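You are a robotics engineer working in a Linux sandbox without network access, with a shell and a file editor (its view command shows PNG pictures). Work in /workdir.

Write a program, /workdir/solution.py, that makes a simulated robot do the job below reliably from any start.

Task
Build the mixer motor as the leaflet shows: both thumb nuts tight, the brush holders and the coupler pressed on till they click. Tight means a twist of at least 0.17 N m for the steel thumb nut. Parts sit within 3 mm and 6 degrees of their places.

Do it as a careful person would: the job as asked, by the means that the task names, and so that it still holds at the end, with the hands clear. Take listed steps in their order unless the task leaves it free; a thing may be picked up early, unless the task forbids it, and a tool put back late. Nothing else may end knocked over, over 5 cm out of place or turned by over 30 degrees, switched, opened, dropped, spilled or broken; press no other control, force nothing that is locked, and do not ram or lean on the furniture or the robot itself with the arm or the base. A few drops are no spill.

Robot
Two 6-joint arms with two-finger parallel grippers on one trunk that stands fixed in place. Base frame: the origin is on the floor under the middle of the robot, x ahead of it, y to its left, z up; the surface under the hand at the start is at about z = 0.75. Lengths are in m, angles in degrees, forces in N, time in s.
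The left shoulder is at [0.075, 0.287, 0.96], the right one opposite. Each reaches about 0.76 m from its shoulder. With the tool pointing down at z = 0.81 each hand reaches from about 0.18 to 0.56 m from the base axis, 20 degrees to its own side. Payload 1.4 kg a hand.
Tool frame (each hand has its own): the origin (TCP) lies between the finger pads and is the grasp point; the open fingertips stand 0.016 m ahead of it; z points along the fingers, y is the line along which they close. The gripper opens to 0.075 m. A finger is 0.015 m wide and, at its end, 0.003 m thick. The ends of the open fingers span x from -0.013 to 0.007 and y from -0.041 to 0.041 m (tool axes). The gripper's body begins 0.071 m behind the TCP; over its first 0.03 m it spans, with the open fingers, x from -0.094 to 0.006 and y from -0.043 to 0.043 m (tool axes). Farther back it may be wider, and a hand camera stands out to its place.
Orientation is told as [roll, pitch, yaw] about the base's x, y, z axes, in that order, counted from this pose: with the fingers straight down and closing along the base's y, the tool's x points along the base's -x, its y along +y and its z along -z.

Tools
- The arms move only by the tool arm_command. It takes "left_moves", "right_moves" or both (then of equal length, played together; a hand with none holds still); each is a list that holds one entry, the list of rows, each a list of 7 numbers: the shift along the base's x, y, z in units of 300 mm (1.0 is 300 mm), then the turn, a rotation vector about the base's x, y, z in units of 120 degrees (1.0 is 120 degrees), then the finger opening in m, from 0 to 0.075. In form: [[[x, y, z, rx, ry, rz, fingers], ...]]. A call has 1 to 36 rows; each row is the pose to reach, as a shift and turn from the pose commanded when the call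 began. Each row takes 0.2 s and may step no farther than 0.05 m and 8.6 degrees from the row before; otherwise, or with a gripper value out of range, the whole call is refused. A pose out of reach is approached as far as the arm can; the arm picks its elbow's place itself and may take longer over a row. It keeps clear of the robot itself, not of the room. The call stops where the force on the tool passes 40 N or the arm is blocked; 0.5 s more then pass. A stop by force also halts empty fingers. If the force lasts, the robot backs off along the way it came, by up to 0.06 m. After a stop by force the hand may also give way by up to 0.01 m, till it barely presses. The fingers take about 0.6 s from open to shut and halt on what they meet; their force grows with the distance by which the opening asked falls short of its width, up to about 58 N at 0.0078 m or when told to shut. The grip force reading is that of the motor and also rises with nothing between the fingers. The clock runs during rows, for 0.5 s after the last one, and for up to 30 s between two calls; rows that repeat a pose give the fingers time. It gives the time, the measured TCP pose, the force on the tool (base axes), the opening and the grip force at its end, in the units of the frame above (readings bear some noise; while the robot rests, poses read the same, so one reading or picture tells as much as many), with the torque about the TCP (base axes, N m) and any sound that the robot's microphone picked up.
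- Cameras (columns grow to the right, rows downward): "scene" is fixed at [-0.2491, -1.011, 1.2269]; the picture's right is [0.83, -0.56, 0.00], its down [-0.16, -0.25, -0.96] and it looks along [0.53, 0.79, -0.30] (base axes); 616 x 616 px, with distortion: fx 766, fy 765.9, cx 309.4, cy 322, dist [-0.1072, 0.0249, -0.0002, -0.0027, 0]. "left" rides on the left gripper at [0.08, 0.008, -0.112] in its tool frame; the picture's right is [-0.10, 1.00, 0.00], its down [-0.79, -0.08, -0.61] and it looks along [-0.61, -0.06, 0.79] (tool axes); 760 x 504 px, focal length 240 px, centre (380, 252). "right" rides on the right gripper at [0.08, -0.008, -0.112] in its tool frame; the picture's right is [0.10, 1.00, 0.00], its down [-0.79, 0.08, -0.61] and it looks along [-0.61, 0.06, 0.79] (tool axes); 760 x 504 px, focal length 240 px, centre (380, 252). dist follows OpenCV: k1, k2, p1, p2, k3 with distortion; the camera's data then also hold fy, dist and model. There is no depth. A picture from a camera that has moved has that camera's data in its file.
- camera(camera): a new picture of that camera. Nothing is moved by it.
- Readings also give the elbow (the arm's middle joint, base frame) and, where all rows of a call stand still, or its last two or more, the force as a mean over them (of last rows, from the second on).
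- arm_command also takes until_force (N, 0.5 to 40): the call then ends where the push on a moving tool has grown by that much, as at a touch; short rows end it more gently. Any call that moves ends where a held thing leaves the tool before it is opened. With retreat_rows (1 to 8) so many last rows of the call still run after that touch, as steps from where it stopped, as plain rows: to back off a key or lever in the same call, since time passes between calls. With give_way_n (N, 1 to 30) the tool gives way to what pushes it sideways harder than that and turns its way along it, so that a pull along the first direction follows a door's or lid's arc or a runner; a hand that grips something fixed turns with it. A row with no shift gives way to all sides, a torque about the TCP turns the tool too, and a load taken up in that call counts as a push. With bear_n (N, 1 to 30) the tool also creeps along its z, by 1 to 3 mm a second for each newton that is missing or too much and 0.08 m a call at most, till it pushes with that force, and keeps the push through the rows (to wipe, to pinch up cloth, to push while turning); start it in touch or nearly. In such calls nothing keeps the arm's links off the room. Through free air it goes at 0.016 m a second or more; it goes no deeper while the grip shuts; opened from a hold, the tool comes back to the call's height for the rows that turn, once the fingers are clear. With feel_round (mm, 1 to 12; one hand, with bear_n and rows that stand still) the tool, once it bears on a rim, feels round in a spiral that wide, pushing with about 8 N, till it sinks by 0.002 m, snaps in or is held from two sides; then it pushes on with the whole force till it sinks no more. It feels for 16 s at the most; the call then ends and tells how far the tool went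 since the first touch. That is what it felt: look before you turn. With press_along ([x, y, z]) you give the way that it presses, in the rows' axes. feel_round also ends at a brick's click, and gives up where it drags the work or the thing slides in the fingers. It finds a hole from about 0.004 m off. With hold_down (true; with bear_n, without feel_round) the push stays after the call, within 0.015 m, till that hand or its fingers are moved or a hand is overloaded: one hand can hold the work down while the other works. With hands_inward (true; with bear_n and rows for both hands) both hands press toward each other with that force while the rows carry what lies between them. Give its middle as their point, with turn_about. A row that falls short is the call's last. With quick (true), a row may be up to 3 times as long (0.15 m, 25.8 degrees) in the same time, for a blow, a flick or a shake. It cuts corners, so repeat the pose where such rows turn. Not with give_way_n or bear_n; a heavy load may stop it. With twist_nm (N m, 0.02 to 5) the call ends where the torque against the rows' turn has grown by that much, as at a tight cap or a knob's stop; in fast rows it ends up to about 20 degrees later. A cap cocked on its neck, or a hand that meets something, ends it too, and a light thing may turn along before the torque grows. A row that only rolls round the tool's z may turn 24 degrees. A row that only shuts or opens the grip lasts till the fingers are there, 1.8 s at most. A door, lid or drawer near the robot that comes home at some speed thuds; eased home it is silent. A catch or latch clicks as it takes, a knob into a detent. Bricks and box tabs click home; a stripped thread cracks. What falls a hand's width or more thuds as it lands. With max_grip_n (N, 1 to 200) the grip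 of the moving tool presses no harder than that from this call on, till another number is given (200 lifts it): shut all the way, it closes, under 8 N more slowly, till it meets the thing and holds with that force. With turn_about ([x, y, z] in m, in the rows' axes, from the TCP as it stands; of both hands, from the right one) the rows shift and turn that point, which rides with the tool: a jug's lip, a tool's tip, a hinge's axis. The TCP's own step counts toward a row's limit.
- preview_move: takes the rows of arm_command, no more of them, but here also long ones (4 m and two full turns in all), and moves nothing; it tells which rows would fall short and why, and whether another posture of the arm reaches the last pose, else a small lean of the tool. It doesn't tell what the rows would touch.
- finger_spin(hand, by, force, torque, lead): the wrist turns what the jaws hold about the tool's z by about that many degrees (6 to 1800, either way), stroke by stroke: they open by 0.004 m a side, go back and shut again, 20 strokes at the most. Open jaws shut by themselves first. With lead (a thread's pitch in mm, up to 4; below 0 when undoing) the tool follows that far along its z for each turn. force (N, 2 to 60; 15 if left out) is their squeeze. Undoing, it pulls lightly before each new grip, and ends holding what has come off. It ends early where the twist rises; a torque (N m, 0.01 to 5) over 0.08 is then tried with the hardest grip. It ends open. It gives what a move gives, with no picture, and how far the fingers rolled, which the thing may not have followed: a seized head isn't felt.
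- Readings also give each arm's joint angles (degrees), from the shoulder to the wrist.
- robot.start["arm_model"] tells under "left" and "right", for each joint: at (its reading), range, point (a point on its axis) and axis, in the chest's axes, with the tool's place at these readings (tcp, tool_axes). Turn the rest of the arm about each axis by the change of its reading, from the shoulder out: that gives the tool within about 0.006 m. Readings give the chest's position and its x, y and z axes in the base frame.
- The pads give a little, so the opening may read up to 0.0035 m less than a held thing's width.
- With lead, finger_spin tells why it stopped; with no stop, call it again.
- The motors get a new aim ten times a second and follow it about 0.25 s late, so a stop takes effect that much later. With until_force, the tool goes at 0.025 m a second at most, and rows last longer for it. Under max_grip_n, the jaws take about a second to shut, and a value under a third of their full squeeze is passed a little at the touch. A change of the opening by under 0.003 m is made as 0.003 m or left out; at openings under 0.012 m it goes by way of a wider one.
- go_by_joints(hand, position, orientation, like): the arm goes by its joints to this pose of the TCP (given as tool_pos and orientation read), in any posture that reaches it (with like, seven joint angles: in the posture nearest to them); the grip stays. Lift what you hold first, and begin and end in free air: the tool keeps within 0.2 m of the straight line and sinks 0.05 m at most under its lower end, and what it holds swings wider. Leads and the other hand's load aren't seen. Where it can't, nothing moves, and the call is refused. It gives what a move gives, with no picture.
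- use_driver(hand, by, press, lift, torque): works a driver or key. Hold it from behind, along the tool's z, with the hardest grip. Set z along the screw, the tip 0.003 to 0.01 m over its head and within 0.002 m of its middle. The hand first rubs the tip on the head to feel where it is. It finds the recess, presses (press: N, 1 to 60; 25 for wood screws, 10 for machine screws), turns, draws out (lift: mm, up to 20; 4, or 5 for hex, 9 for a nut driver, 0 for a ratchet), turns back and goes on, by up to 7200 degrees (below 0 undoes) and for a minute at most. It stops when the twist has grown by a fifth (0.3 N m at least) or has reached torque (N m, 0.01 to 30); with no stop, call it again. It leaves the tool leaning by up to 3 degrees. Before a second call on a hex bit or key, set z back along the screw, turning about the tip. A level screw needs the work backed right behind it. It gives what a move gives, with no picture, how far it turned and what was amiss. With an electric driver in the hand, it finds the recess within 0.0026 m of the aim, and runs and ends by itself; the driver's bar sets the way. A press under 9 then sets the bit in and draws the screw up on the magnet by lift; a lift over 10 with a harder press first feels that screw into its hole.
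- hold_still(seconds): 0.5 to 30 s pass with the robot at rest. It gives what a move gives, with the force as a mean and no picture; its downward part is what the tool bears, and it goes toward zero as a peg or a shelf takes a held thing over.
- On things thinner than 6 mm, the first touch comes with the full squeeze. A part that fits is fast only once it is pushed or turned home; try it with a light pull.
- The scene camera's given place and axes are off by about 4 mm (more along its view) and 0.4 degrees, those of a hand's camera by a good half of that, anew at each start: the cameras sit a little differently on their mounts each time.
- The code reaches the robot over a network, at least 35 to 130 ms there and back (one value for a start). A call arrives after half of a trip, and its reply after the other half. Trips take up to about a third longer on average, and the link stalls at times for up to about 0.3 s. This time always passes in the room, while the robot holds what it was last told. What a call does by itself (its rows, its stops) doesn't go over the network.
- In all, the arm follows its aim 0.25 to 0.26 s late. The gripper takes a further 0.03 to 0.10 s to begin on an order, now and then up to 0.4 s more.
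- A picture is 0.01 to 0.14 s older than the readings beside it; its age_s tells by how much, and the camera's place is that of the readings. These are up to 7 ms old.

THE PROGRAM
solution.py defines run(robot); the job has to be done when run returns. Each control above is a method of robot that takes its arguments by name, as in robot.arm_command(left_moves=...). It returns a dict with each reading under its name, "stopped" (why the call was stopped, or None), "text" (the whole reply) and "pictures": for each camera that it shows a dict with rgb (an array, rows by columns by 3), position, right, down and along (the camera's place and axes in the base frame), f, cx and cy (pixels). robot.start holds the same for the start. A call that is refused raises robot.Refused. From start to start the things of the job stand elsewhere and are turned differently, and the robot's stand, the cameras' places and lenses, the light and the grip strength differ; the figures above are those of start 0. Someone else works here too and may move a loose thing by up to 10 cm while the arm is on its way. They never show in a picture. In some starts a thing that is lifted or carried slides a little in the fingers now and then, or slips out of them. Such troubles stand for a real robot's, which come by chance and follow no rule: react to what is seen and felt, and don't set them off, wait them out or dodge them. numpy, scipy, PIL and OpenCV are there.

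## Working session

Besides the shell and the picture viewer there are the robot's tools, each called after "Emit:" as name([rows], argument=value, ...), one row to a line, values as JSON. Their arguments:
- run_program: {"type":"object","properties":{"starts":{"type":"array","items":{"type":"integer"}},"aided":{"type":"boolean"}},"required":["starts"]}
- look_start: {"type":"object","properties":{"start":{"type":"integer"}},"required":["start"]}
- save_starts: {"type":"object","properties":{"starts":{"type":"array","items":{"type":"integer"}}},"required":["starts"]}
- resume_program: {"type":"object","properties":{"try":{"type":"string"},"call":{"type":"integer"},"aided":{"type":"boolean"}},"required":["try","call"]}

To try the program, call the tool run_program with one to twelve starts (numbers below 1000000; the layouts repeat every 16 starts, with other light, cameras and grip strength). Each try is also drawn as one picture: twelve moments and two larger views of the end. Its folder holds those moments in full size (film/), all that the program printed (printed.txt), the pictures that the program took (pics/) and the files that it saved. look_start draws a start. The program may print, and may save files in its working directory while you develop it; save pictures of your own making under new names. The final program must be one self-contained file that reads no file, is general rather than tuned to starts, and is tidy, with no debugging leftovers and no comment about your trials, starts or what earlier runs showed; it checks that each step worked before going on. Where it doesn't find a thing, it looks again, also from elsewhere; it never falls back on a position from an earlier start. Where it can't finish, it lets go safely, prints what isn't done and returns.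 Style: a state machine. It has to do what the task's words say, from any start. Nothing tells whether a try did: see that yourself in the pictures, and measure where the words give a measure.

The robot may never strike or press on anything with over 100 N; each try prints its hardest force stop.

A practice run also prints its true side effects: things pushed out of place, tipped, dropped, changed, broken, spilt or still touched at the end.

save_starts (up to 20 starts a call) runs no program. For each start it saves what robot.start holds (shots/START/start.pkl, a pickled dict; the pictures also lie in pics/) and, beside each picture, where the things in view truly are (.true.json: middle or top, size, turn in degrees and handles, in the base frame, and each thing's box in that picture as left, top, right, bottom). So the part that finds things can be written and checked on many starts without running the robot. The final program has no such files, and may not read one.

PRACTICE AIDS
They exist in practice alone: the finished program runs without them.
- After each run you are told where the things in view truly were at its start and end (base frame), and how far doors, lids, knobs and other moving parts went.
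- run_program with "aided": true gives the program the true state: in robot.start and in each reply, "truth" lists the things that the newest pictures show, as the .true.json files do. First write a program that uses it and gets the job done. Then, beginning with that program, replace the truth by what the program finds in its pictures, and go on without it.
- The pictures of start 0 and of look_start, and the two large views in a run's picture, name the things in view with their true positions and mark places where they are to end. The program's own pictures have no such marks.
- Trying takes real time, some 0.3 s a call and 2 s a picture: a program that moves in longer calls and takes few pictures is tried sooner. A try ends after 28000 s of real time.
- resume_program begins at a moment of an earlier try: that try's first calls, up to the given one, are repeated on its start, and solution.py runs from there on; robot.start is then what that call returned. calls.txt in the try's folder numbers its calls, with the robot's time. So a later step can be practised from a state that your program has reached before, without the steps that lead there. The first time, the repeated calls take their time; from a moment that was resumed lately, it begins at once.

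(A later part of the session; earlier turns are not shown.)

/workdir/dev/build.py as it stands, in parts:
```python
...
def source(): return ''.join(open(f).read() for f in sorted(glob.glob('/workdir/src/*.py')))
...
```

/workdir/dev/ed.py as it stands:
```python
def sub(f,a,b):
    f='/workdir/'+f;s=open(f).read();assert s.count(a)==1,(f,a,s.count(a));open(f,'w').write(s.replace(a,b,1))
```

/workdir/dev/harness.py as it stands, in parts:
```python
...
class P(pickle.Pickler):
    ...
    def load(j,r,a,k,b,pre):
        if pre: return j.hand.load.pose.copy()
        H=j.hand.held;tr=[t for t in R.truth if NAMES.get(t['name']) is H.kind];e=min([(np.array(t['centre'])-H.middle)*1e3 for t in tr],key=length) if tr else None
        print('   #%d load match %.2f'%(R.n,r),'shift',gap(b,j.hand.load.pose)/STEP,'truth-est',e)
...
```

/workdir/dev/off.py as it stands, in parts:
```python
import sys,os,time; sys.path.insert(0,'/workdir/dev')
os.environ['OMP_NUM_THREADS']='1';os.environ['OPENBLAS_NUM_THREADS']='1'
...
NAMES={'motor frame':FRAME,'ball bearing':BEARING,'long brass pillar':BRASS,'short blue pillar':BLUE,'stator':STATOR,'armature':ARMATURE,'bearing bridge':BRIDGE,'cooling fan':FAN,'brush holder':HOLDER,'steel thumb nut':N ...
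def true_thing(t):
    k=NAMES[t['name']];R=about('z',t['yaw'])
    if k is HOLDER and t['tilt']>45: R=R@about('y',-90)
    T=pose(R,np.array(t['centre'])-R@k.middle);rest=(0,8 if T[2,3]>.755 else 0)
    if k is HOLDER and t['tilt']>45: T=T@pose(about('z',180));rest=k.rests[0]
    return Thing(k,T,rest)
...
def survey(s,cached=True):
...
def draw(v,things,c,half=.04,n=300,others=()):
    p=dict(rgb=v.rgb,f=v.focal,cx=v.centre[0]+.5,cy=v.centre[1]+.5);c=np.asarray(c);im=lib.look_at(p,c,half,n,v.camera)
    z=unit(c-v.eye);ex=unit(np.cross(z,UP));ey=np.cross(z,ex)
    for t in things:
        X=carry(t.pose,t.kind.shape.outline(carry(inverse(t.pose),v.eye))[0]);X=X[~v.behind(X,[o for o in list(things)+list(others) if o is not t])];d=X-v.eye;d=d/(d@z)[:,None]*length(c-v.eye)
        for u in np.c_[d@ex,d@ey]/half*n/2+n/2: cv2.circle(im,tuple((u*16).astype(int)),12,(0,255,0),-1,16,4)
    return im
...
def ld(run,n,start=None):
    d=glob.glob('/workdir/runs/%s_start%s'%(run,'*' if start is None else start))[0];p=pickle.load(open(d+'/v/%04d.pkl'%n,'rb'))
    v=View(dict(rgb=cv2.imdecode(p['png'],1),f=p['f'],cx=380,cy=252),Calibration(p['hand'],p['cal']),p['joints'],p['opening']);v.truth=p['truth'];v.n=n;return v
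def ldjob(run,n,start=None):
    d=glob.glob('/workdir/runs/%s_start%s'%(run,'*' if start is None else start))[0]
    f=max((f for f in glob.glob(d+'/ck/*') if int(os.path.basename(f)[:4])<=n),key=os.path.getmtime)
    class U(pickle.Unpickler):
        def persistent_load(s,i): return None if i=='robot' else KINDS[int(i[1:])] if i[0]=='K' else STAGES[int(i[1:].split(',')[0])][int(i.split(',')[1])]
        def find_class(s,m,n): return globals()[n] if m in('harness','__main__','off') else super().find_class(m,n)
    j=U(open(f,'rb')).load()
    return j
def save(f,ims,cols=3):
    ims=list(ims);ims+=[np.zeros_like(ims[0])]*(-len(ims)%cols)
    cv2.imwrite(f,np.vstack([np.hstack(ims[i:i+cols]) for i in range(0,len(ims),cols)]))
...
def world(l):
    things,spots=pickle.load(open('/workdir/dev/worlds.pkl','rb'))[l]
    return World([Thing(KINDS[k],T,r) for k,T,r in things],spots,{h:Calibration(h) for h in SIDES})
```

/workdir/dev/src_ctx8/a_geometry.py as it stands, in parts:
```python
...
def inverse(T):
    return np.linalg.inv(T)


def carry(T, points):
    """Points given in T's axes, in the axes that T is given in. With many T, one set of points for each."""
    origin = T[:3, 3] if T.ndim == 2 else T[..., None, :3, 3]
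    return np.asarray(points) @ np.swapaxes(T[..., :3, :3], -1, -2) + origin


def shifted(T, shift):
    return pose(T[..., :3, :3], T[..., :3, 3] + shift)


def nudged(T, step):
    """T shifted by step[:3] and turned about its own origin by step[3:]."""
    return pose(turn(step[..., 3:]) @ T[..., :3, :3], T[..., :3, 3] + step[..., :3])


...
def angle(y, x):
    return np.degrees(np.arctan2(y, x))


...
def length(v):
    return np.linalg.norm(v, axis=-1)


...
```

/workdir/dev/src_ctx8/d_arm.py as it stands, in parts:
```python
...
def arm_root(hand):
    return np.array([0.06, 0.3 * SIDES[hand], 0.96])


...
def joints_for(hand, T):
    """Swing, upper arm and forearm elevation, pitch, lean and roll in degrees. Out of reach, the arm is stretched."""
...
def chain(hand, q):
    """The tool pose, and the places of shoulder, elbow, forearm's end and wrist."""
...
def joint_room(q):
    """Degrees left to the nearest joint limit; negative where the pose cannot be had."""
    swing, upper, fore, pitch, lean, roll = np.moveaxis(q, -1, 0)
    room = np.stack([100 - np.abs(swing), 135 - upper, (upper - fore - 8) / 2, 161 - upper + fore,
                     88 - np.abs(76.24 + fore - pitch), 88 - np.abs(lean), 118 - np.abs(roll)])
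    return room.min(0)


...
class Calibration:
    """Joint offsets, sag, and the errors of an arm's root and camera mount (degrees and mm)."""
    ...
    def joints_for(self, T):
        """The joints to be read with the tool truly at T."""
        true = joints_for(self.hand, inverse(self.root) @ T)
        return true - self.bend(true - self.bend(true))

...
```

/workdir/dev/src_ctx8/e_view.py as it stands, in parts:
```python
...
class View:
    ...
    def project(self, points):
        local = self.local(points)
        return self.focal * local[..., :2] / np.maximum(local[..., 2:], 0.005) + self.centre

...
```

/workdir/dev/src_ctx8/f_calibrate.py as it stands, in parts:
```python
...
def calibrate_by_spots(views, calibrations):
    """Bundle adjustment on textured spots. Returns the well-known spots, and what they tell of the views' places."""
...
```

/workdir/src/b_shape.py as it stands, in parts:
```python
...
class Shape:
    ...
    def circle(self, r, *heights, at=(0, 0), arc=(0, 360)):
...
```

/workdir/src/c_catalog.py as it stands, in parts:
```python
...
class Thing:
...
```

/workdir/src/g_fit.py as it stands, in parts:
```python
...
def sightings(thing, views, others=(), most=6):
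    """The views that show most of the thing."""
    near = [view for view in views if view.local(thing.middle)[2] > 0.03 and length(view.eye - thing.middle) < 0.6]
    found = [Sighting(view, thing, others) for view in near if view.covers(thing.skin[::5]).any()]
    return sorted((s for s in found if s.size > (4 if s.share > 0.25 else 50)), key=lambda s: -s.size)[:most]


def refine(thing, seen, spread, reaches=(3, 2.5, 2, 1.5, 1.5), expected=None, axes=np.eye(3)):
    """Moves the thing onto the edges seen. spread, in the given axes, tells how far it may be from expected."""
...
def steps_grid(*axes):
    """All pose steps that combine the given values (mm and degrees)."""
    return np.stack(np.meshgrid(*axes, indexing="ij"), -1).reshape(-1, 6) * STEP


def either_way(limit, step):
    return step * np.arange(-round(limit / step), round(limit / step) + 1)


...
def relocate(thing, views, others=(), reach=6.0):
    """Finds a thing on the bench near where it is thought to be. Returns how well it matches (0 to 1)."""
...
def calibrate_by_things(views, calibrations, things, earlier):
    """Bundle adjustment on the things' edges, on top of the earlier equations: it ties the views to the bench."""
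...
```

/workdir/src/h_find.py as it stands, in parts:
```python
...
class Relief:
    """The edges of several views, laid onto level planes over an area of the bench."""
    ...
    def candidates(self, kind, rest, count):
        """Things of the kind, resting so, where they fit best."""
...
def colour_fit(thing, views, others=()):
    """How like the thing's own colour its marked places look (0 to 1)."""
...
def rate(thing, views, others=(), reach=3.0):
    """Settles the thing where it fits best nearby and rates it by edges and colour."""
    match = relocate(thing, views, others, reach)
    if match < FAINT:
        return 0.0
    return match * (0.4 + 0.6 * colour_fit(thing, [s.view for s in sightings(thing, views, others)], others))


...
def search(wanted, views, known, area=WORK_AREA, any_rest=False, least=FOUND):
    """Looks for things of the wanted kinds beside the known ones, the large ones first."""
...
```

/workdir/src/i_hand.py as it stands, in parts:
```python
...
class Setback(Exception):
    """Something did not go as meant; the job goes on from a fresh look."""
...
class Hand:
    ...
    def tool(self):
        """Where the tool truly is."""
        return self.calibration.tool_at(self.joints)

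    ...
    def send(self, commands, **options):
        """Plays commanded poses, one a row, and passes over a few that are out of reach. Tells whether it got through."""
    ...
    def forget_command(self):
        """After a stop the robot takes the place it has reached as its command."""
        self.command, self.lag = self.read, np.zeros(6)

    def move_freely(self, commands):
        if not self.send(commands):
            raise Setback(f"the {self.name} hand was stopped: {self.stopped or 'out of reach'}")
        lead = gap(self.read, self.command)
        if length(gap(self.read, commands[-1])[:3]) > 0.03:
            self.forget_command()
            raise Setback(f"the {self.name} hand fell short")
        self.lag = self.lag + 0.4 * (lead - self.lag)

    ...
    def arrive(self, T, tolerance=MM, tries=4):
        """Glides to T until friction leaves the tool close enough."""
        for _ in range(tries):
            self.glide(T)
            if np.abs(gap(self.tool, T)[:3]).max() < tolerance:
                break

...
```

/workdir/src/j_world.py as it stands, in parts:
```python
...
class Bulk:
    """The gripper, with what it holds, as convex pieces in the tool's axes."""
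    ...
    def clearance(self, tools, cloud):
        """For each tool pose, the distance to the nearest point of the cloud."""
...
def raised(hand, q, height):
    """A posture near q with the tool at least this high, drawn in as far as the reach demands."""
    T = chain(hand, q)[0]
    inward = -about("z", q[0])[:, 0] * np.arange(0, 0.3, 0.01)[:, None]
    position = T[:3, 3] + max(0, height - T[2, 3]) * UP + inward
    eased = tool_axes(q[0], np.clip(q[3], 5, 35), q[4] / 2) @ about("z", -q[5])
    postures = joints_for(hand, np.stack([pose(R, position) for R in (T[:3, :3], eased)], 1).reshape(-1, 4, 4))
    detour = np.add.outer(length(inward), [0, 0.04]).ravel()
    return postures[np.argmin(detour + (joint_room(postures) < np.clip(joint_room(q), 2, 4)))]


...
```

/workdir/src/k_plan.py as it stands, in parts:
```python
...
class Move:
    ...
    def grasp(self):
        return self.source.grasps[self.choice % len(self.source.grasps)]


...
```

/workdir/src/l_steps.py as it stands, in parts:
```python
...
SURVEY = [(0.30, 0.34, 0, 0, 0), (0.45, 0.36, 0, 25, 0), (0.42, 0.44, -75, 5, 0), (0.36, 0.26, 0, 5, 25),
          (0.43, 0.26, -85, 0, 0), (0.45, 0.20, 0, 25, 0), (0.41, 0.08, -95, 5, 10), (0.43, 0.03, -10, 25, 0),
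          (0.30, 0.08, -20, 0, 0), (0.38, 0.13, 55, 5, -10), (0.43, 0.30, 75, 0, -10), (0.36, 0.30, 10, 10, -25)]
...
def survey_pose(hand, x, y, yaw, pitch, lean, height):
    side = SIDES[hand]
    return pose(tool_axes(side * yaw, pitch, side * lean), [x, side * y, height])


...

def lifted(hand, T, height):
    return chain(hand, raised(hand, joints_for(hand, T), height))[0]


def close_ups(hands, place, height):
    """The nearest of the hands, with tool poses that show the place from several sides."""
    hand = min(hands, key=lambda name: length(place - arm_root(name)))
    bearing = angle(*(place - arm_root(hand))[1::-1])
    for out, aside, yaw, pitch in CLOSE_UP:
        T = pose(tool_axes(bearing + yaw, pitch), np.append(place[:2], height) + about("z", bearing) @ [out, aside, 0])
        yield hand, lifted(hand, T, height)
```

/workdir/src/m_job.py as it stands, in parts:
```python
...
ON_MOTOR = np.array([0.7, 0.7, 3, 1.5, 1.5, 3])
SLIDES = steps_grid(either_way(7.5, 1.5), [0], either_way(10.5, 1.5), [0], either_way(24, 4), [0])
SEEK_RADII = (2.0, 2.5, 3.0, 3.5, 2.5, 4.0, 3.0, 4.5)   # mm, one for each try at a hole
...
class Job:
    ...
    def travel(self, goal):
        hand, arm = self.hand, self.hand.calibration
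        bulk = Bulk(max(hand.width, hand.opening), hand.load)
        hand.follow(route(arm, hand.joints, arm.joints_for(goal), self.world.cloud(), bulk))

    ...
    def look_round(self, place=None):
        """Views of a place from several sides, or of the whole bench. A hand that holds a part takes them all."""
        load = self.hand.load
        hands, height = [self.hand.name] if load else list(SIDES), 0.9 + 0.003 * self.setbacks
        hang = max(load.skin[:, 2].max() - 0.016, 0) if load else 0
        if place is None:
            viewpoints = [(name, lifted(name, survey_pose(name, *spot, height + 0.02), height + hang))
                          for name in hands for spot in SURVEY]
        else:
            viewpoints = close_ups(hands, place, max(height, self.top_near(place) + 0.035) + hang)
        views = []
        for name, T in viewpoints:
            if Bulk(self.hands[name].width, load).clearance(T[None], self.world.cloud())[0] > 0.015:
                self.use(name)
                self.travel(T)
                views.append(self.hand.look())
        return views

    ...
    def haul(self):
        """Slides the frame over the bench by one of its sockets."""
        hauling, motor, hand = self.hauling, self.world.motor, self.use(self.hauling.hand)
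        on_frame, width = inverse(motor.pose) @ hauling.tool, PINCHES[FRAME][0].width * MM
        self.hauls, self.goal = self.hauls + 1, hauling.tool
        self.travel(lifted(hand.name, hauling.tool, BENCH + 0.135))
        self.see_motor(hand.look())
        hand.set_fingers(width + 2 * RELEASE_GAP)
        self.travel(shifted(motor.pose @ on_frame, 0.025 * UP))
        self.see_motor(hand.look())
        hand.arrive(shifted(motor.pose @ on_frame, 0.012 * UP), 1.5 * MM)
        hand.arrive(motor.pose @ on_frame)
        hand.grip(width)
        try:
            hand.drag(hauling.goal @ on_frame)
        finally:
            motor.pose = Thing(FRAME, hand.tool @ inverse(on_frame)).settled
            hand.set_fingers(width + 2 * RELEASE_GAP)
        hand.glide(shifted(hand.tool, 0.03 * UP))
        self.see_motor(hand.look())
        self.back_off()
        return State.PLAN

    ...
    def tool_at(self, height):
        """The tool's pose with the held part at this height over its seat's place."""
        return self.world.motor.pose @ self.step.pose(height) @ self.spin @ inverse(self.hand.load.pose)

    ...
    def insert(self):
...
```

```bash
cd /workdir; f(){ sed -n "/^== #$2 /,/^== #$3 /p" runs/029_start$1/out.txt | grep -v UNSETTLED | cut -c1-${4:-200}; }; grep '^==' runs/029_start50/out.txt | awk '{split($2,a,"#"); if(a[2]>470&&a[2]<540) print}' | cut -c1-150; awk '/^== #4[89][0-9] INSERT/,/RECOVER/' runs/029_start50/out.txt | grep -v UNSETTLED | cut -c1-190 | tail -32; echo; awk '/ HAUL /,/ PICK /' runs/029_start51/out.txt | grep -v UNSETTLED | cut -c1-170 | head -50
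```

```text
== #482 BRING t=624 real=643 cpu=58 
== #484 INSERT t=631 real=648 cpu=58 
== #503 RELEASE t=649 real=680 cpu=58 
== #506 CHECK t=652 real=684 cpu=58 
== #522 RECOVER t=675 real=702 cpu=59 
== #522 FIND t=675 real=702 cpu=59 
== #534 PLAN t=692 real=716 cpu=60 
== #534 PLAN t=692 real=717 cpu=61 
== #534 PICK t=692 real=720 cpu=65 thumb nut left pitch 8 pinch 0 cost 0.7 (array([0.49, 0.06, 0.76]), (0, 0)) -> (array([ 0.27, -0.05,  0.76]), (0, 0
== #538 RECOVER t=703 real=727 cpu=65 
== #484 INSERT t=631 real=648 cpu=58 
   #490 load match 0.66 shift [-4.44  0.14  8.22  0.01  7.85 -0.  ] truth-est [-2.95 -7.23  7.02]
   #490 motor match 0.56 shift [-1.3  -0.13  0.26 -0.07  0.02  0.18] part at [ 48.38  -2.67 119.21]  pillar (40.0 -0.5 z0 72.0) t0 y78; pillar (-42.4 2.5 z0 126.0) t0 y-44
   #494 arrive miss [ 0.14  0.72  1.55  0.24 -0.06  0.02]
   #495 load match 0.65 shift [ 0.01  0.06 -0.08  0.   -0.05 -0.  ] truth-est [-4.45 -6.44  5.65]
   #495 motor match 0.50 shift [ 1.59 -1.53  0.05  0.02  0.13 -0.3 ] part at [ 39.55   2.37 113.44]  pillar (40.0 -0.5 z0 72.0) t0 y78; pillar (-31.7 -1.6 z0 119.0) t8 y-44
   #496 work (0.002,) at [ 39.08  -1.75 101.36] miss [-0.93  1.84 -1.28 -0.35  0.13  0.2 ] F [-0.1  0.4  0.3]
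   #497 load match 0.52 shift [ 0.02 -0.03  0.07  0.   -0.01 -0.  ] truth-est [-4.71 -5.77  5.82]
   #497 motor match 0.49 shift [ 0.06  0.02  0.21  0.09 -0.04 -0.05] part at [ 39.23  -1.69 101.  ]  pillar (40.0 -0.5 z0 72.0) t0 y78; pillar (-31.6 2.0 z0 107.0) t8 y-44
   #498 work (0.0, 0.005, 1) at [40.93 -1.06 99.41] miss [ -1.04   0.3  -29.08  -1.18   0.88   0.12] F [-0.8 -1.5 10.1]
   #499 load match 0.63 shift [-0.01 -0.06 -0.02 -0.01  0.12  0.01] truth-est [-3.98 -6.39  7.4 ]
   #499 motor match 0.52 shift [-1.15  0.13 -1.13 -0.09  0.17  0.02] part at [ 41.12  -1.99 100.69]  pillar (40.0 -0.5 z0 72.0) t0 y78; pillar (-32.9 2.4 z0 107.0) t9 y-45
   #500 work (0.002, 0.005, 5) at [ 42.04  -1.33 100.54] miss [ -1.7   -0.21 -33.99  -1.93   1.46   0.13] F [-3.5 -2.9 10.2]
   #501 load match 0.67 shift [ 0.01  0.05 -0.03  0.01 -0.05 -0.  ] truth-est [-3.74 -7.39  7.53]
   #501 motor match 0.51 shift [-0.87  0.13 -0.03 -0.01  0.09  0.25] part at [ 42.27  -2.16 100.64]  pillar (40.0 -0.5 z0 72.0) t0 y78; pillar (-32.9 2.4 z0 107.0) t10 y-45
   #502 work (0.003, 0.005, 7) at [ 42.93  -1.14 100.37] miss [ -2.2   -1.01 -35.82  -2.08   1.2    0.02] F [-3.  -3.1 11.5]
   #503 load match 0.54 shift [ 0.06  0.06  0.07  0.01 -0.08 -0.01] truth-est [-3.2  -7.46  7.88]
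   #503 motor match 0.51 shift [ 0.02  0.29 -0.24 -0.06 -0.12 -0.07] part at [ 42.68  -1.4  100.51]  pillar (40.0 -0.5 z0 72.0) t0 y78; pillar (-33.8 1.9 z0 107.0) t10 y-44
== #503 RELEASE t=649 real=680 cpu=58 
   #504 fingers 24.0 -> 23.8 0.0
   #506 motor match 0.55 shift [ 1.98 -1.07  0.85 -0.06 -0.12 -0.02] part at None None
   #506 FITTED blue pillar 1 match 0.05 [-0.12 -0.12 33.45]  pillar (40.0 -0.5 z0 72.0) t0 y78
   TRUTH frame [0.367, 0.047] -121.0 t0: pillar (40.0 -0.5 z0 72.0) t0 y78
== #506 CHECK t=652 real=684 cpu=58 
   #522 FITTED blue pillar 5 match 0.06 [-0.12 -0.09 -1.44]  pillar (40.0 -0.5 z0 72.0) t0 y78
Setback in CHECK: the blue pillar is not on the motor
== #522 RECOVER t=675 real=702 cpu=59 

== #103 HAUL t=142 real=138 cpu=19 
   #105 motor match 0.24 shift [-10.    -5.83  -1.59   0.28   0.03  -0.26] part at None None
   #106 fingers 30.0 -> 29.6 0.0
   #110 motor match 0.52 shift [10.61  6.85  1.67 -0.28 -0.03  0.25] part at None None
   #114 arrive miss [ 5.61  4.26  0.57  0.93 -1.43 -0.08]
Setback in HAUL: the right hand fell short
   TRUTH frame [0.455, -0.031] -84.0 t0: 
== #117 RECOVER t=158 real=149 cpu=19 
   #118 work () at 48.32190548612982 miss [-9.1  -6.4  19.21 -1.44  2.12  0.25] F [-1.8 -1.8  0.1]
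   #119 work () at 103.15119179408168 miss [-1.97 -3.6  36.91 -1.34  2.04  0.27] F [-0.2 -0.1 -1.3]
== #119 FIND t=161 real=151 cpu=19 
== #119 PLAN t=161 real=151 cpu=19 
== #119 HAUL t=161 real=152 cpu=20 
Setback in HAUL: the right hand fell short
   TRUTH frame [0.455, -0.031] -84.0 t0: 
== #120 RECOVER t=162 real=152 cpu=20 
   #121 work () at 128.065875259147 miss [-0.55 -0.17 -2.48 -0.13  0.29  0.08] F [-2.4 -1.9 -0.3]
   #122 work () at 143.35172070931662 miss [-1.05 -0.67 -2.92 -0.25  0.47  0.07] F [2.3 2.1 0.8]
== #122 FIND t=165 real=153 cpu=20 
== #122 PLAN t=165 real=153 cpu=20 
== #122 HAUL t=165 real=154 cpu=20 
   #124 motor match 0.59 shift [-1.23 -0.68 -0.03  0.07 -0.11  0.31] part at None None
   #125 fingers 30.0 -> 29.6 0.1
   #127 motor match 0.57 shift [-0.03 -0.05  0.21 -0.11  0.17 -0.1 ] part at None None
   #128 arrive miss [ 0.36  0.89 -1.22 -0.1  -0.08  0.12]
   #132 arrive miss [ 0.89  0.38  0.3   0.12  0.15 -0.21]
   #133 fingers 11.0 -> 20.1 44.6
   #134 work () at 33.02442198980975 miss [-9.45 -2.26  0.29 -0.9   1.33  1.13] F [5.  2.6 0.1]
   #135 work () at 32.94489151170194 miss [-0.8   0.21  0.08 -0.13  0.04  0.24] F [1.3 0.7 1.9]
   #136 fingers 30.0 -> 29.9 0.1
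   #138 motor match 0.59 shift [ 2.04  0.74  0.52 -0.22 -0.06 -0.29] part at None None
   #139 work () at 77.50554808209836 miss [-0.05  0.08  2.65  0.   -0.    0.  ] F [ 0.6 -0.2 -0.6]
   #140 work () at 137.0601933113419 miss [-0.18 -0.5   3.35  0.16 -0.27  0.  ] F [-0.3  0.1 -1. ]
   TRUTH frame [0.397, -0.031] -62.0 t0: 
== #140 PLAN t=186 real=169 cpu=21 
== #140 PICK t=186 real=171 cpu=22 bearing left pitch -16 pinch 0 cost 2.4 (array([0.32, 0.06, 0.75]), (0, 0)) -> (0, 0, 19)
```

```bash
cd /workdir; cat > dev/mv.py <<'E'
from off import *
run,s,a,b=sys.argv[1],*map(int,sys.argv[2:5])
for l in pickle.load(open(f'/workdir/runs/{run}_start{s}/moves.pkl','rb')):
    if a<=l['n']<=b:
        qc,qr=joints_for(l['hand'],l['c']),joints_for(l['hand'],l['r'])
        print(l['n'],'%.1f'%l['t'],l['hand'][0],l['state'][:4],'cmd',(l['c'][:3,3]*1e3).round(),'read-cmd',(gap(l['c'],l['r'])[:3]*1e3).round(),'q',qc.round(),'dq',(qr-qc).round(1),'F',l['F'].round())
E
python3 dev/mv.py 029 51 103 128; echo; python3 dev/mv.py 029 58 700 712; python3 dev/mv.py 029 58 746 753;  cat > /tmp/d.py <<'E'
import sys; sys.path.insert(0,'/workdir/dev')
from off import *
v=ld('029',490,50);j=ldjob('029',484,50);h=j.hand
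a=Thing(BLUE,v.tool@h.load.pose);b=Thing(BLUE,v.tool@nudged(h.load.pose,np.array([-4.44,.14,8.22,0,7.85,0])*STEP))
print(j.move.grasp.pinch,j.move.grasp.pitch,refine(replace(a),sightings(a,[v]),IN_HAND,axes=v.tool[:3,:3]))
save('/tmp/x.png',[draw(v,x,a.middle,.025,400) for x in ([],[a],[b])])
E
python3 /tmp/d.py
```

```text
104 147.0 r HAUL cmd [474. -38. 885.] read-cmd [ 1. -0.  5.] q [ 31.  19.  19.   5.  -3. -24.] dq [-0.2  2.4 -1.3  0.7  0.4  0.4] F [-1. -1.  1.]
106 148.6 r HAUL cmd [474. -38. 885.] read-cmd [1. 0. 3.] q [ 31.  19.  19.   5.  -3. -24.] dq [-0.1  2.1 -1.4  0.5  0.2  0. ] F [-1. -0.  1.]
107 150.0 r HAUL cmd [473. -38. 808.] read-cmd [19.  9. 20.] q [ 31.  27.  -6.   5.  -2. -25.] dq [-0.1  2.6  2.4  6.  -0.3  0.4] F [-2. -2.  2.]
109 151.0 r HAUL cmd [473. -38. 808.] read-cmd [ 3. -0.  7.] q [ 31.  27.  -6.   5.  -2. -25.] dq [-0.1  1.3  0.5  1.2 -0.4  0.4] F [-6. -2.  0.]
111 152.6 r HAUL cmd [476. -35. 789.] read-cmd [ 1. -2.  7.] q [ 31.  18.  -3.   3.  -3. -25.] dq [-0.1  1.2  0.6  0.5 -0.2  0.3] F [-4. -4.  2.]
112 153.4 r HAUL cmd [479. -33. 789.] read-cmd [-1. -3.  8.] q [ 31.  19.  -3.   3.  -3. -25.] dq [-0.2  0.8  1.  -0.4 -0.1  0.5] F [ 1. -0.  4.]
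113 154.3 r HAUL cmd [481. -30. 789.] read-cmd [-3. -5.  8.] q [ 31.  19.  -3.   4.  -3. -25.] dq [-0.3  0.3  1.4 -1.2  0.   0.5] F [4. 3. 3.]
114 155.1 r HAUL cmd [483. -28. 789.] read-cmd [-5. -7.  7.] q [ 31.  19.  -3.   5.  -3. -25.] dq [-0.3  0.7  0.9 -1.7 -0.   0.5] F [-4. -3.  2.]
115 156.0 r HAUL cmd [485. -26. 777.] read-cmd [-8. -8. 19.] q [ 32.  19.  -5.   6.  -3. -25.] dq [-0.3  1.   3.  -2.3  0.1  0.6] F [-6. -4.  6.]
116 156.9 r HAUL cmd [488. -25. 773.] read-cmd [-10. -10.  23.] q [ 32.  19.  -6.   6.  -3. -25.] dq [-0.3  1.7  3.3 -2.8  0.   0.6] F [-7. -5.  8.]
117 157.8 r HAUL cmd [490. -23. 769.] read-cmd [-12. -11.  27.] q [ 32.  18.  -7.   7.  -3. -25.] dq [-0.3  2.5  3.4 -3.2  0.   0.6] F [-3. -3. 10.]
118 159.0 r RECO cmd [478. -35. 818.] read-cmd [  9.   7. -20.] q [ 31.  21.   1.   4.  -3. -25.] dq [ 0.  -0.3 -4.   2.6  0.1 -0.3] F [-2. -2.  0.]
119 160.9 r RECO cmd [469. -41. 886.] read-cmd [ 11.  10. -34.] q [ 31.  19.  19.   4.  -3. -25.] dq [  0.2   4.6 -12.2   2.4   0.   -0.5] F [-0. -0. -1.]
120 162.4 r HAUL cmd [466. -42. 885.] read-cmd [ 11.  10. -32.] q [ 31.  29.   9.   5.  -3. -25.] dq [ 0.2 -0.4 -6.8  2.5  0.  -0.4] F [1. 1. 1.]
121 163.6 r RECO cmd [478. -32. 875.] read-cmd [1. 0. 2.] q [ 31.  28.   8.   8.  -3. -25.] dq [-0.   0.3  0.3  0.3 -0.  -0.1] F [-2. -2. -0.]
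122 164.7 r RECO cmd [478. -33. 890.] read-cmd [1. 1. 3.] q [ 31.  25.  14.   8.  -3. -25.] dq [ 0.   0.3  0.3  0.5 -0.  -0.1] F [2. 2. 1.]
123 168.2 r HAUL cmd [426. -37. 881.] read-cmd [1. 2. 8.] q [ 40.  65. -21.  29. -19. -28.] dq [0.1 0.9 1.2 1.  0.  0.1] F [-0. -0.  0.]
125 169.3 r HAUL cmd [426. -37. 881.] read-cmd [1. 2. 8.] q [ 40.  65. -21.  29. -19. -28.] dq [0.  0.9 1.2 1.  0.  0.1] F [1. 0. 0.]
126 170.7 r HAUL cmd [424. -37. 804.] read-cmd [2. 2. 8.] q [ 40.  57. -37.  29. -19. -28.] dq [ 0.1  1.   1.1  0.8 -0.1 -0.2] F [0. 0. 1.]
128 172.0 r HAUL cmd [423. -38. 786.] read-cmd [1. 0. 6.] q [ 40.  54. -40.  28. -19. -28.] dq [-0.1  1.   0.8  0.5  0.  -0.1] F [-2. -1.  1.]

700 778.7 l SET_ cmd [506.  58. 785.] read-cmd [-5.  3. -9.] q [-26.  25. -10.   6.   4.  56.] dq [-0.1 -1.2 -0.9 -1.6  0.5 -0. ] F [ 0. -1.  0.]
701 780.0 l SET_ cmd [507.  58. 833.] read-cmd [-2.  2. -5.] q [-26.  27.  -1.   6.   4.  56.] dq [ 0.  -0.5 -0.7 -0.7  0.2 -0.1] F [-2.  1. -1.]
703 784.0 l PICK cmd [ 242.  449. 1001.] read-cmd [-1.  1.  0.] q [38. 88.  4. -1. -0. -8.] dq [0.  0.3 0.1 0.4 0.4 0.1] F [2. 0. 1.]
704 788.5 r PICK cmd [498.  71. 827.] read-cmd [-1. -0.  1.] q [41. 27. -4. 26. -4. -8.] dq [ 0.   0.6 -0.5  0.1  0.1 -0.1] F [-3. -4. -0.]
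706 789.4 r PICK cmd [498.  71. 827.] read-cmd [-1.  0.  1.] q [41. 27. -4. 26. -4. -8.] dq [ 0.1  0.5 -0.4  0.1  0.1 -0.1] F [0. 0. 1.]
708 790.2 r PICK cmd [498.  71. 827.] read-cmd [-1.  0.  1.] q [41. 27. -4. 26. -4. -8.] dq [ 0.1  0.5 -0.4  0.1  0.1 -0.1] F [ 0.  2. -1.]
710 791.1 r PICK cmd [498.  71. 827.] read-cmd [-1.  0.  1.] q [41. 27. -4. 26. -4. -8.] dq [ 0.1  0.5 -0.4  0.1  0.1 -0.1] F [-0.  1.  1.]
711 792.0 r PICK cmd [499.  71. 819.] read-cmd [-1.  1.  2.] q [41. 27. -6. 26. -4. -8.] dq [0.1 0.2 0.4 0.1 0.1 0. ] F [-5. -5. -0.]
712 792.8 r PICK cmd [499.  70. 818.] read-cmd [-0.  1.  4.] q [41. 27. -6. 26. -4. -8.] dq [0.  0.3 0.6 0.2 0.2 0.1] F [0. 1. 0.]
747 823.1 r INSE cmd [ 400. -104.  804.] read-cmd [ 0.  3. 17.] q [ 30.  65. -39.  25.   5.  16.] dq [-0.3  2.3  3.4  0.6  1.4 -0.4] F [ 1. -1. -5.]
749 823.9 r INSE cmd [ 400. -104.  804.] read-cmd [ 0.  3. 17.] q [ 30.  65. -39.  25.   5.  16.] dq [-0.3  2.3  3.4  0.6  1.4 -0.4] F [ 0. -0. -4.]
750 825.0 r RELE cmd [ 400. -104.  804.] read-cmd [ 6.  7. 23.] q [ 30.  65. -39.  25.   5.  16.] dq [-0.3  2.9  4.   2.6  1.8 -0.5] F [-1. -1. -1.]
751 826.3 r RELE cmd [ 405. -100.  863.] read-cmd [12. 11. 27.] q [ 30.  72. -27.  28.   5.  17.] dq [-0.3  1.8  4.7  3.9  1.9 -0.6] F [ 2. -0. -1.]
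752 827.5 r RECO cmd [418. -89. 912.] read-cmd [-0. -1.  0.] q [ 30.  76. -18.  31.   7.  16.] dq [-0.1  0.2  0.1 -0.1 -0.1  0.1] F [ 0.  0. -1.]
753 828.3 r RECO cmd [418. -89. 912.] read-cmd [-0. -1.  0.] q [ 30.  76. -18.  31.   7.  16.] dq [-0.1  0.2  0.  -0.1 -0.1  0.1] F [-2. -1. -1.]
Pinch(height=13, depth=9, width=14, turn=0, steepest=90, cost=0, aside=0, tip=0, slack=3) 16 0.3130625638326504
```

View /tmp/x.png

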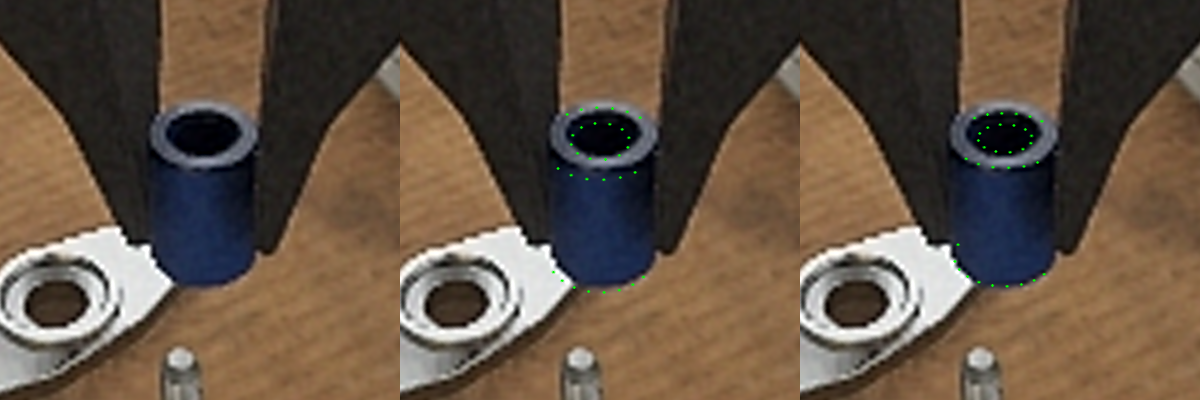

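```bash
cd /workdir; python3 dev/mv.py 029 58 713 722;  awk '/^== #702 PICK/,/ BRING /' runs/029_start58/out.txt | cut -c1-200 | head -24; cat > /tmp/d.py <<'E'
import sys; sys.path.insert(0,'/workdir/dev')
from off import *
ims=[]
for n in (105,110):
    v=ld('029',n,51);j=ldjob('029',103,51);t=j.world.motor
    ims+=[cv2.resize(v.rgb[:,:,::-1],(603,400))[:,101:501],draw(v,[t],t.middle,.09,400)]
v=ld('029',710,58) if os.path.exists('runs/029_start58/v/0710.pkl') else ld('029',709,58);j=ldjob('029',702,58);t=j.move.source.thing
ims+=[cv2.resize(v.rgb[:,:,::-1],(603,400))[:,101:501],draw(v,[t],t.middle,.07,400)]
save('/tmp/x.png',ims[::2]+ims[1::2])
E
python3 /tmp/d.py
```

```text
713 794.2 r PICK cmd [499.  71. 780.] read-cmd [0. 1. 4.] q [ 41.  24. -12.  26.  -4.  -8.] dq [0.  0.4 0.4 0.3 0.2 0.1] F [0. 1. 0.]
714 794.9 r PICK cmd [499.  70. 775.] read-cmd [-0.  1.  3.] q [ 41.  24. -13.  26.  -4.  -8.] dq [0.1 0.5 0.1 0.3 0.3 0.1] F [-0. -0.  1.]
715 795.9 r PICK cmd [499.  70. 775.] read-cmd [-1.  1.  2.] q [ 41.  24. -13.  26.  -4.  -8.] dq [0.1 0.3 0.1 0.1 0.1 0.1] F [-2. -1.  0.]
716 797.3 r PICK cmd [499.  70. 824.] read-cmd [-13. -11. -31.] q [41. 27. -5. 26. -4. -8.] dq [-0.  -2.2 -3.9 -4.6  0.2  0.1] F [-0.  0. -5.]
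717 798.5 r RECO cmd [486.  59. 815.] read-cmd [1. 1. 2.] q [41. 26. -5. 22. -4. -8.] dq [ 0.  -0.4  0.7  0.2 -0.   0. ] F [ 2.  2. -6.]
718 799.2 r RECO cmd [486.  59. 822.] read-cmd [2. 1. 1.] q [41. 26. -3. 22. -4. -8.] dq [-0.  -0.5  0.7  0.2 -0.   0. ] F [-1. -1. -5.]
719 802.2 r BRIN cmd [ 401. -103.  898.] read-cmd [ 3.  3. 12.] q [ 29.  75. -19.  26.   7.  16.] dq [-0.5 -0.2  3.  -0.1  1.5 -0.8] F [ 1.  1. -4.]
721 803.1 r INSE cmd [ 401. -103.  898.] read-cmd [ 3.  3. 12.] q [ 29.  75. -19.  26.   7.  16.] dq [-0.5 -0.2  3.  -0.1  1.5 -0.8] F [ 1.  1. -5.]
== #702 PICK t=780 real=815 cpu=51 stator right pitch 24 pinch 0 cost 2.2 (array([0.5 , 0.06, 0.77]), (0, 0)) -> (0, 0, 45.7)
   #710 UNSETTLED look 6
   #710 SEEN stator match 0.55 shift [ 0.24  0.17 -0.76  0.03  0.03 -0.05] truth-est [-0.06  0.57 -0.52]
   #712 arrive miss [-0.69 -0.76 -3.46 -0.2   0.15 -0.07]
   #714 arrive miss [ 0.29 -0.36 -0.13 -0.14  0.07 -0.07]
   #715 fingers 47.0 -> 55.9 50.8
   #715 TAKEN miss [ 0.58 -0.05  0.74  0.11 -0.   -0.09] truth-est [ 0.1   0.28 -0.51]
Setback in PICK: the right hand fell short
== #716 RECOVER t=797 real=829 cpu=51 
   #717 work () at [173.99  50.41  39.54] miss [-1.45 -1.22 -1.63 -0.1   0.17 -0.  ] F [ 2.2  2.  -5.9]
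   #718 work () at [174.07  50.34  45.64] miss [-1.54 -1.21 -1.23 -0.1   0.17 -0.  ] F [-1.1 -0.9 -5.1]
== #718 FIND t=799 real=830 cpu=51 
== #718 PLAN t=799 real=830 cpu=51 
== #718 BRING t=799 real=830 cpu=51 
```

View /tmp/x.png

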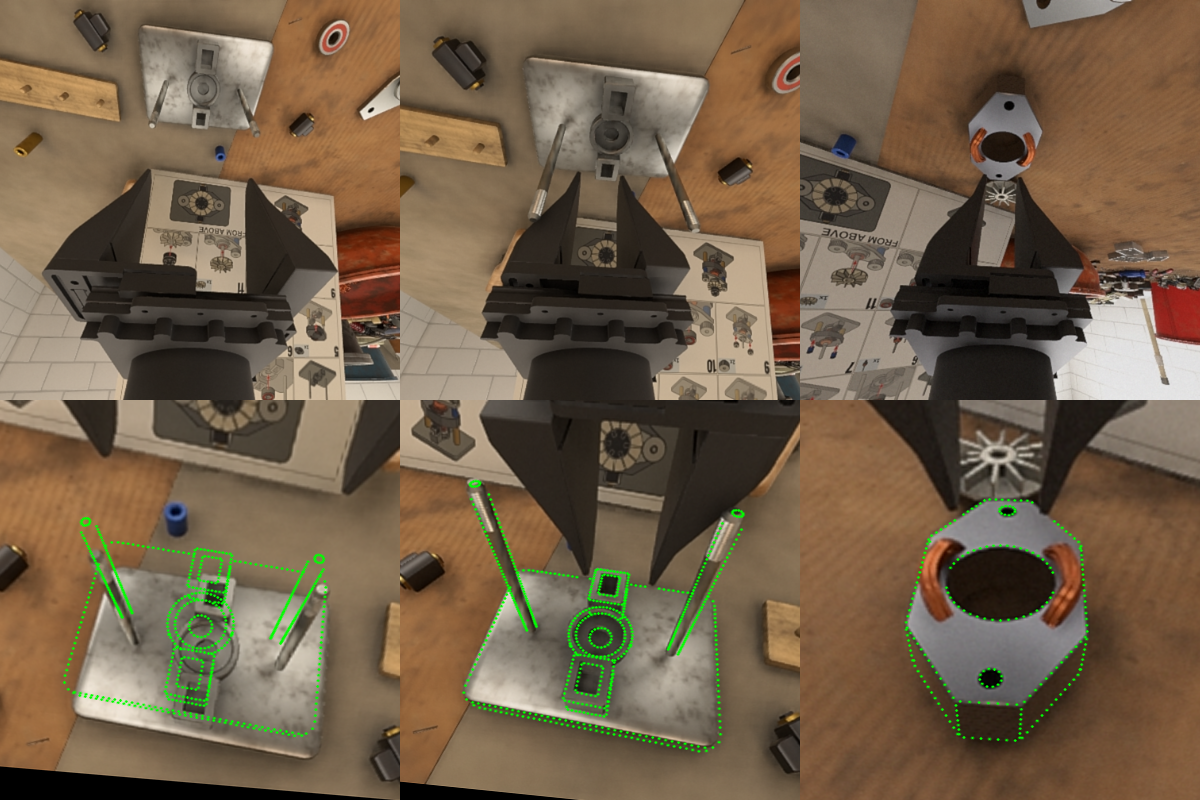

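```bash
cd /workdir; cat > /tmp/d.py <<'E'
import sys; sys.path.insert(0,'/workdir/dev')
from off import *
j=ldjob('029',103,51);W=j.world;cal=j.calibrations['right']
for l in pickle.load(open(f'/workdir/runs/029_start51/moves.pkl','rb')):
    if 107<=l['n']<=117:
        T=cal.tool_at(joints_for('right',l['r']));b=Bulk(.03)
        print(l['n'],T[:3,3]*1e3,'clutter',b.clearance(T[None],W.clutter)*1e3,'motor',b.clearance(T[None],W.motor.skin)*1e3,'things',b.clearance(T[None],np.vstack([t.skin for t in W.things]))*1e3)
print(j.hauling.tool[:3,3]*1e3, b.clearance(j.hauling.tool[None],W.clutter),b.clearance(j.hauling.tool[None],W.motor.skin))
c=W.clutter;c=c[(c[:,0]>.4)&(np.abs(c[:,1])<.007)];print(c[:12]*1e3)
print(carry(inverse(T),carry(W.motor.pose,np.array([[40,0,108],[-40,0,108],[0,28,30],[0,-28,30]])*MM))*1e3)
v=ld('029',110,51);im=v.rgb[:,:,::-1].copy()
for p in v.project(W.clutter[(W.clutter[:,0]>.4)&(W.clutter[:,2]<.752)]): cv2.circle(im,tuple(p.astype(int)),1,(0,255,0),-1)
cv2.imwrite('/tmp/x.png',im)
E
python3 /tmp/d.py; grep -h -i 'leaflet\|"name"' start0/pics/*.true.json 2>/dev/null | head -3
```

```text
107 [490.61 -24.64 829.75] clutter [30.] motor [19.56] things [30.]
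109 [475.27 -34.17 816.04] clutter [30.] motor [3.92] things [30.]
111 [476.9  -32.22 796.51] clutter [30.] motor [0.6] things [30.]
112 [477.21 -31.92 796.9 ] clutter [30.] motor [0.91] things [30.]
113 [477.62 -31.72 797.1 ] clutter [30.] motor [1.11] things [30.]
114 [477.18 -30.83 796.55] clutter [30.] motor [2.06] things [30.]
115 [477.28 -30.44 795.76] clutter [30.] motor [2.48] things [30.]
116 [477.16 -30.45 795.59] clutter [30.] motor [2.49] things [30.]
117 [477.24 -30.47 795.53] clutter [30.] motor [2.5] things [30.]
[482.19 -27.59 785.05] [0.03] [0.01]
[[585.79  -2.95 750.  ]
 [592.43  -2.95 761.67]
 [599.06  -2.95 773.33]
 [605.7   -2.95 785.  ]
 [612.33  -2.95 796.67]
 [618.97  -2.95 808.33]
 [625.61  -2.95 820.  ]
 [632.24  -2.95 831.67]
 [638.88  -2.95 843.33]
 [645.51  -2.95 855.  ]
 [652.15  -2.95 866.67]
 [658.78  -2.95 878.33]]
[[ 14.07  41.75 -65.13]
 [ 14.15 -38.24 -64.33]
 [ 51.25   2.53   9.35]
 [ -4.35   2.54  16.06]]
```

View /tmp/x.png

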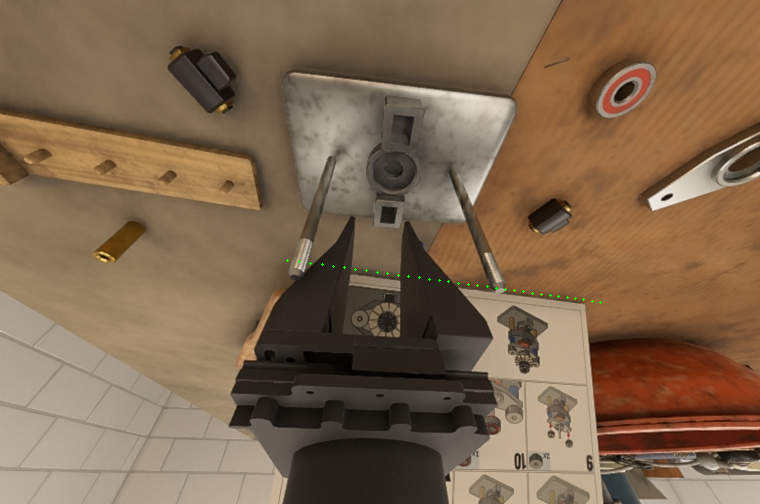

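```bash
cd /workdir; cat > /tmp/e3.py <<'E'
import sys; sys.path.insert(0,'/workdir/dev')
from ed import sub
sub('src/i_hand.py','''        if length(gap(self.read, commands[-1])[:3]) > 0.03:
            self.forget_command()
            raise Setback(f"the {self.name} hand fell short")
''','''        if length(gap(self.read, commands[-1])[:3]) > (0.05 if self.load else 0.03):
            self.ease_off()
            raise Setback(f"the {self.name} hand fell short")
''')
sub('src/i_hand.py','''    def move_freely(self, commands):''','''    def ease_off(self):
        """Takes the command back to the blocked hand. A hand that goes along was not blocked, but told otherwise."""
        self.send(self.read[None])
        self.lag = np.zeros(6)
        if not self.load and length(gap(self.read, self.command)[:3]) > 0.02:
            self.forget_command()

    def move_freely(self, commands):''')
sub('src/m_job.py','''        self.travel(lifted(hand.name, hauling.tool, BENCH + 0.135))''','''        self.travel(lifted(hand.calibration, hauling.tool, BENCH + 0.135))''')
sub('src/m_job.py',"hand.arrive(shifted(motor.pose @ on_frame, 0.012 * UP), 1.5 * MM)","hand.arrive(shifted(motor.pose @ on_frame, 0.019 * UP), 1.5 * MM)")
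sub('src/m_job.py','''        hands, height = [self.hand.name] if load else list(SIDES), 0.9 + 0.003 * self.setbacks
''','''        arms = [self.hand.calibration] if load else list(self.calibrations.values())
        height = 0.9 + 0.003 * self.setbacks
''')
sub('src/m_job.py','''            viewpoints = [(name, lifted(name, survey_pose(name, *spot, height + 0.02), height + hang))
                          for name in hands for spot in SURVEY]''','''            viewpoints = [(arm.hand, lifted(arm, survey_pose(arm.hand, *spot, height + 0.02), height + hang))
                          for arm in arms for spot in SURVEY]''')
sub('src/m_job.py',"close_ups(hands, place,","close_ups(arms, place,")
sub('src/l_steps.py','''def lifted(hand, T, height):
    return chain(hand, raised(hand, joints_for(hand, T), height))[0]


def close_ups(hands, place, height):
    """The nearest of the hands, with tool poses that show the place from several sides."""
    hand = min(hands, key=lambda name: length(place - arm_root(name)))
    bearing = angle(*(place - arm_root(hand))[1::-1])
''','''def lifted(arm, T, height):
    return arm.tool_at(raised(arm.hand, arm.joints_for(T), height))


def close_ups(arms, place, height):
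    """The hand of the nearest arm, with tool poses that show the place from several sides."""
    arm = min(arms, key=lambda arm: length(place - arm_root(arm.hand)))
    bearing = angle(*(place - arm_root(arm.hand))[1::-1])
''')
sub('src/l_steps.py',"yield hand, lifted(hand, T, height)","yield arm.hand, lifted(arm, T, height)")
sub('src/j_world.py',"return postures[np.argmin(detour + (joint_room(postures) < np.clip(joint_room(q), 2, 4)))]","return postures[np.argmin(detour + 0.1 * np.maximum(5 - joint_room(postures), 0))]")
sub('src/m_job.py',"SLIDES = steps_grid(either_way(7.5, 1.5), [0], either_way(10.5, 1.5), [0], either_way(24, 4), [0])","SLIDES = steps_grid(either_way(1.6, 0.8), [0], either_way(6, 1) + 3, [0], either_way(24, 4), [0])")
E
python3 /tmp/e3.py; cat > /tmp/d.py <<'E'
import sys; sys.path.insert(0,'/workdir/dev')
from off import *
for s in map(int,sys.argv[1:]):
    L,V,cal,spots,T=survey(s);out=[]
    for t in T:
        u=replace(t);m=relocate(u,V,T if 0 else [x for x in T if x is not t],3);c=colour_fit(u,[x.view for x in sightings(u,V,[x for x in T if x is not t])],[x for x in T if x is not t])
        out.append((m*(.4+.6*c),'%s %.2f/%.2f'%(t.kind.name[:6],m,c)))
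    print(s,[o[1] for o in sorted(out)[:6]])
E
(python3 /tmp/d.py 1 4 7 12 >/tmp/o1 2>&1 & python3 /tmp/d.py 13 14 15 > /tmp/o2 2>&1; wait); cat /tmp/o1 /tmp/o2
```

```text
found 17
1 ['couple 0.45/0.68', 'armatu 0.43/0.75', 'brush  0.60/0.90', 'brush  0.63/0.87', 'thumb  0.63/0.87', 'blue p 0.68/0.85']
found 17
4 ['armatu 0.48/0.76', 'couple 0.47/0.81', 'thumb  0.58/0.91', 'brush  0.63/0.89', 'thumb  0.64/0.89', 'fan 0.61/1.00']
found 17
7 ['armatu 0.43/0.48', 'couple 0.55/0.66', 'brass  0.80/0.30', 'thumb  0.62/0.63', 'thumb  0.54/0.86', 'bearin 0.75/0.46']
found 17
12 ['armatu 0.43/0.73', 'couple 0.54/0.82', 'bridge 0.55/1.00', 'frame 0.55/1.00', 'brush  0.58/0.92', 'fan 0.56/1.00']
found 17
13 ['armatu 0.48/0.75', 'couple 0.57/0.81', 'thumb  0.55/0.87', 'fan 0.58/1.00', 'brush  0.63/0.94', 'frame 0.62/1.00']
found 17
14 ['armatu 0.39/0.84', 'couple 0.47/0.67', 'thumb  0.55/0.96', 'brush  0.61/0.99', 'thumb  0.63/0.94', 'frame 0.61/1.00']
found 17
15 ['couple 0.52/0.50', 'armatu 0.40/0.87', 'brush  0.60/0.81', 'brush  0.58/0.86', 'bridge 0.54/1.00', 'bearin 0.68/0.70']
```

```bash
cd /workdir; cat >> dev/off.py <<'E'
def views(run,s,a,b): return [ld(run,int(f[-8:-4]),s) for f in sorted(glob.glob(f'/workdir/runs/{run}_start{s}/v/*')) if a<=int(f[-8:-4])<=b]
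def resurvey(run,s):
    V=[ld(run,int(f[-8:-4]),s) for f in sorted(glob.glob(f'/workdir/runs/{run}_start{s}/v/*'))[:24]];cal={h:Calibration(h) for h in SIDES}
    spots,eq=calibrate_by_spots(V,cal);tr={(t['name'],tuple(t['centre'])):t for v in V for t in v.truth or [] if t['name'] in NAMES}
    return V,cal,spots,eq,[true_thing(t) for t in tr.values()]
E
cat > /tmp/d.py <<'E'
import sys; sys.path.insert(0,'/workdir/dev')
from off import *
s=int(sys.argv[1]);V,cal,spots,eq,T=resurvey('029',s)
F=search([k for k in KINDS for i in range(k.count)],V,[])
miss=[t for t in T if min(length(t.middle-f.middle) for f in F if f.kind is t.kind or 1)>.004]
for t in miss:
    u=replace(t);print(s,t.kind.name,t.middle,'rate',rate(u,V,F),relocate(replace(t),V,F,3),[round(x.size) for x in sightings(t,V,F)],[(c.middle*1e3).round() for c in Relief(V,WORK_AREA).candidates(t.kind,t.rest,14)])
calibrate_by_things(V,cal,F,eq)
for t in miss: print('after',rate(replace(t),V,F),[x.middle for x in search([t.kind],V,F)])
E
(python3 /tmp/d.py 49 >/tmp/o1 2>&1 & python3 /tmp/d.py 58 > /tmp/o2 2>&1; wait); cat /tmp/o1 /tmp/o2 | sed 's/array//g'
```

```text
49 armature [ 0.47 -0.36  0.81] rate 0.2842503149315662 0.3352506590031217 [200, 199, 178, 167, 151, 134] [([ 466., -356.,  812.]), ([468., 170., 812.]), ([402., 380., 812.]), ([182., -88., 812.]), ([414., 380., 812.]), ([258., -48., 812.]), ([ 258., -156.,  812.]), ([258., -86., 812.]), ([258., -18., 812.]), ([ 252., -192.,  812.]), ([258.,  14., 812.]), ([ 258., -224.,  812.]), ([ 460., -262.,  812.]), ([656., -68., 812.])]
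after 0.34143927515781486 [([ 0.47, -0.36,  0.81])]
58 blue pillar [ 0.61 -0.05  0.76] rate 0.34443497418064406 0.39420928811134176 [41, 40, 34, 34, 32, 31] [([ 402., -250.,  760.]), ([ 544., -354.,  760.]), ([ 528., -370.,  760.]), ([356., -38., 760.]), ([520., -38., 760.]), ([ 464., -186.,  760.]), ([646., -52., 760.]), ([ 528., -338.,  760.]), ([466.,  72., 760.]), ([ 390., -104.,  760.]), ([ 620., -318.,  760.]), ([ 388., -120.,  760.]), ([442., -56., 760.]), ([ 558., -338.,  760.])]
after 0.6226866280042814 [([ 0.61, -0.05,  0.76])]
```

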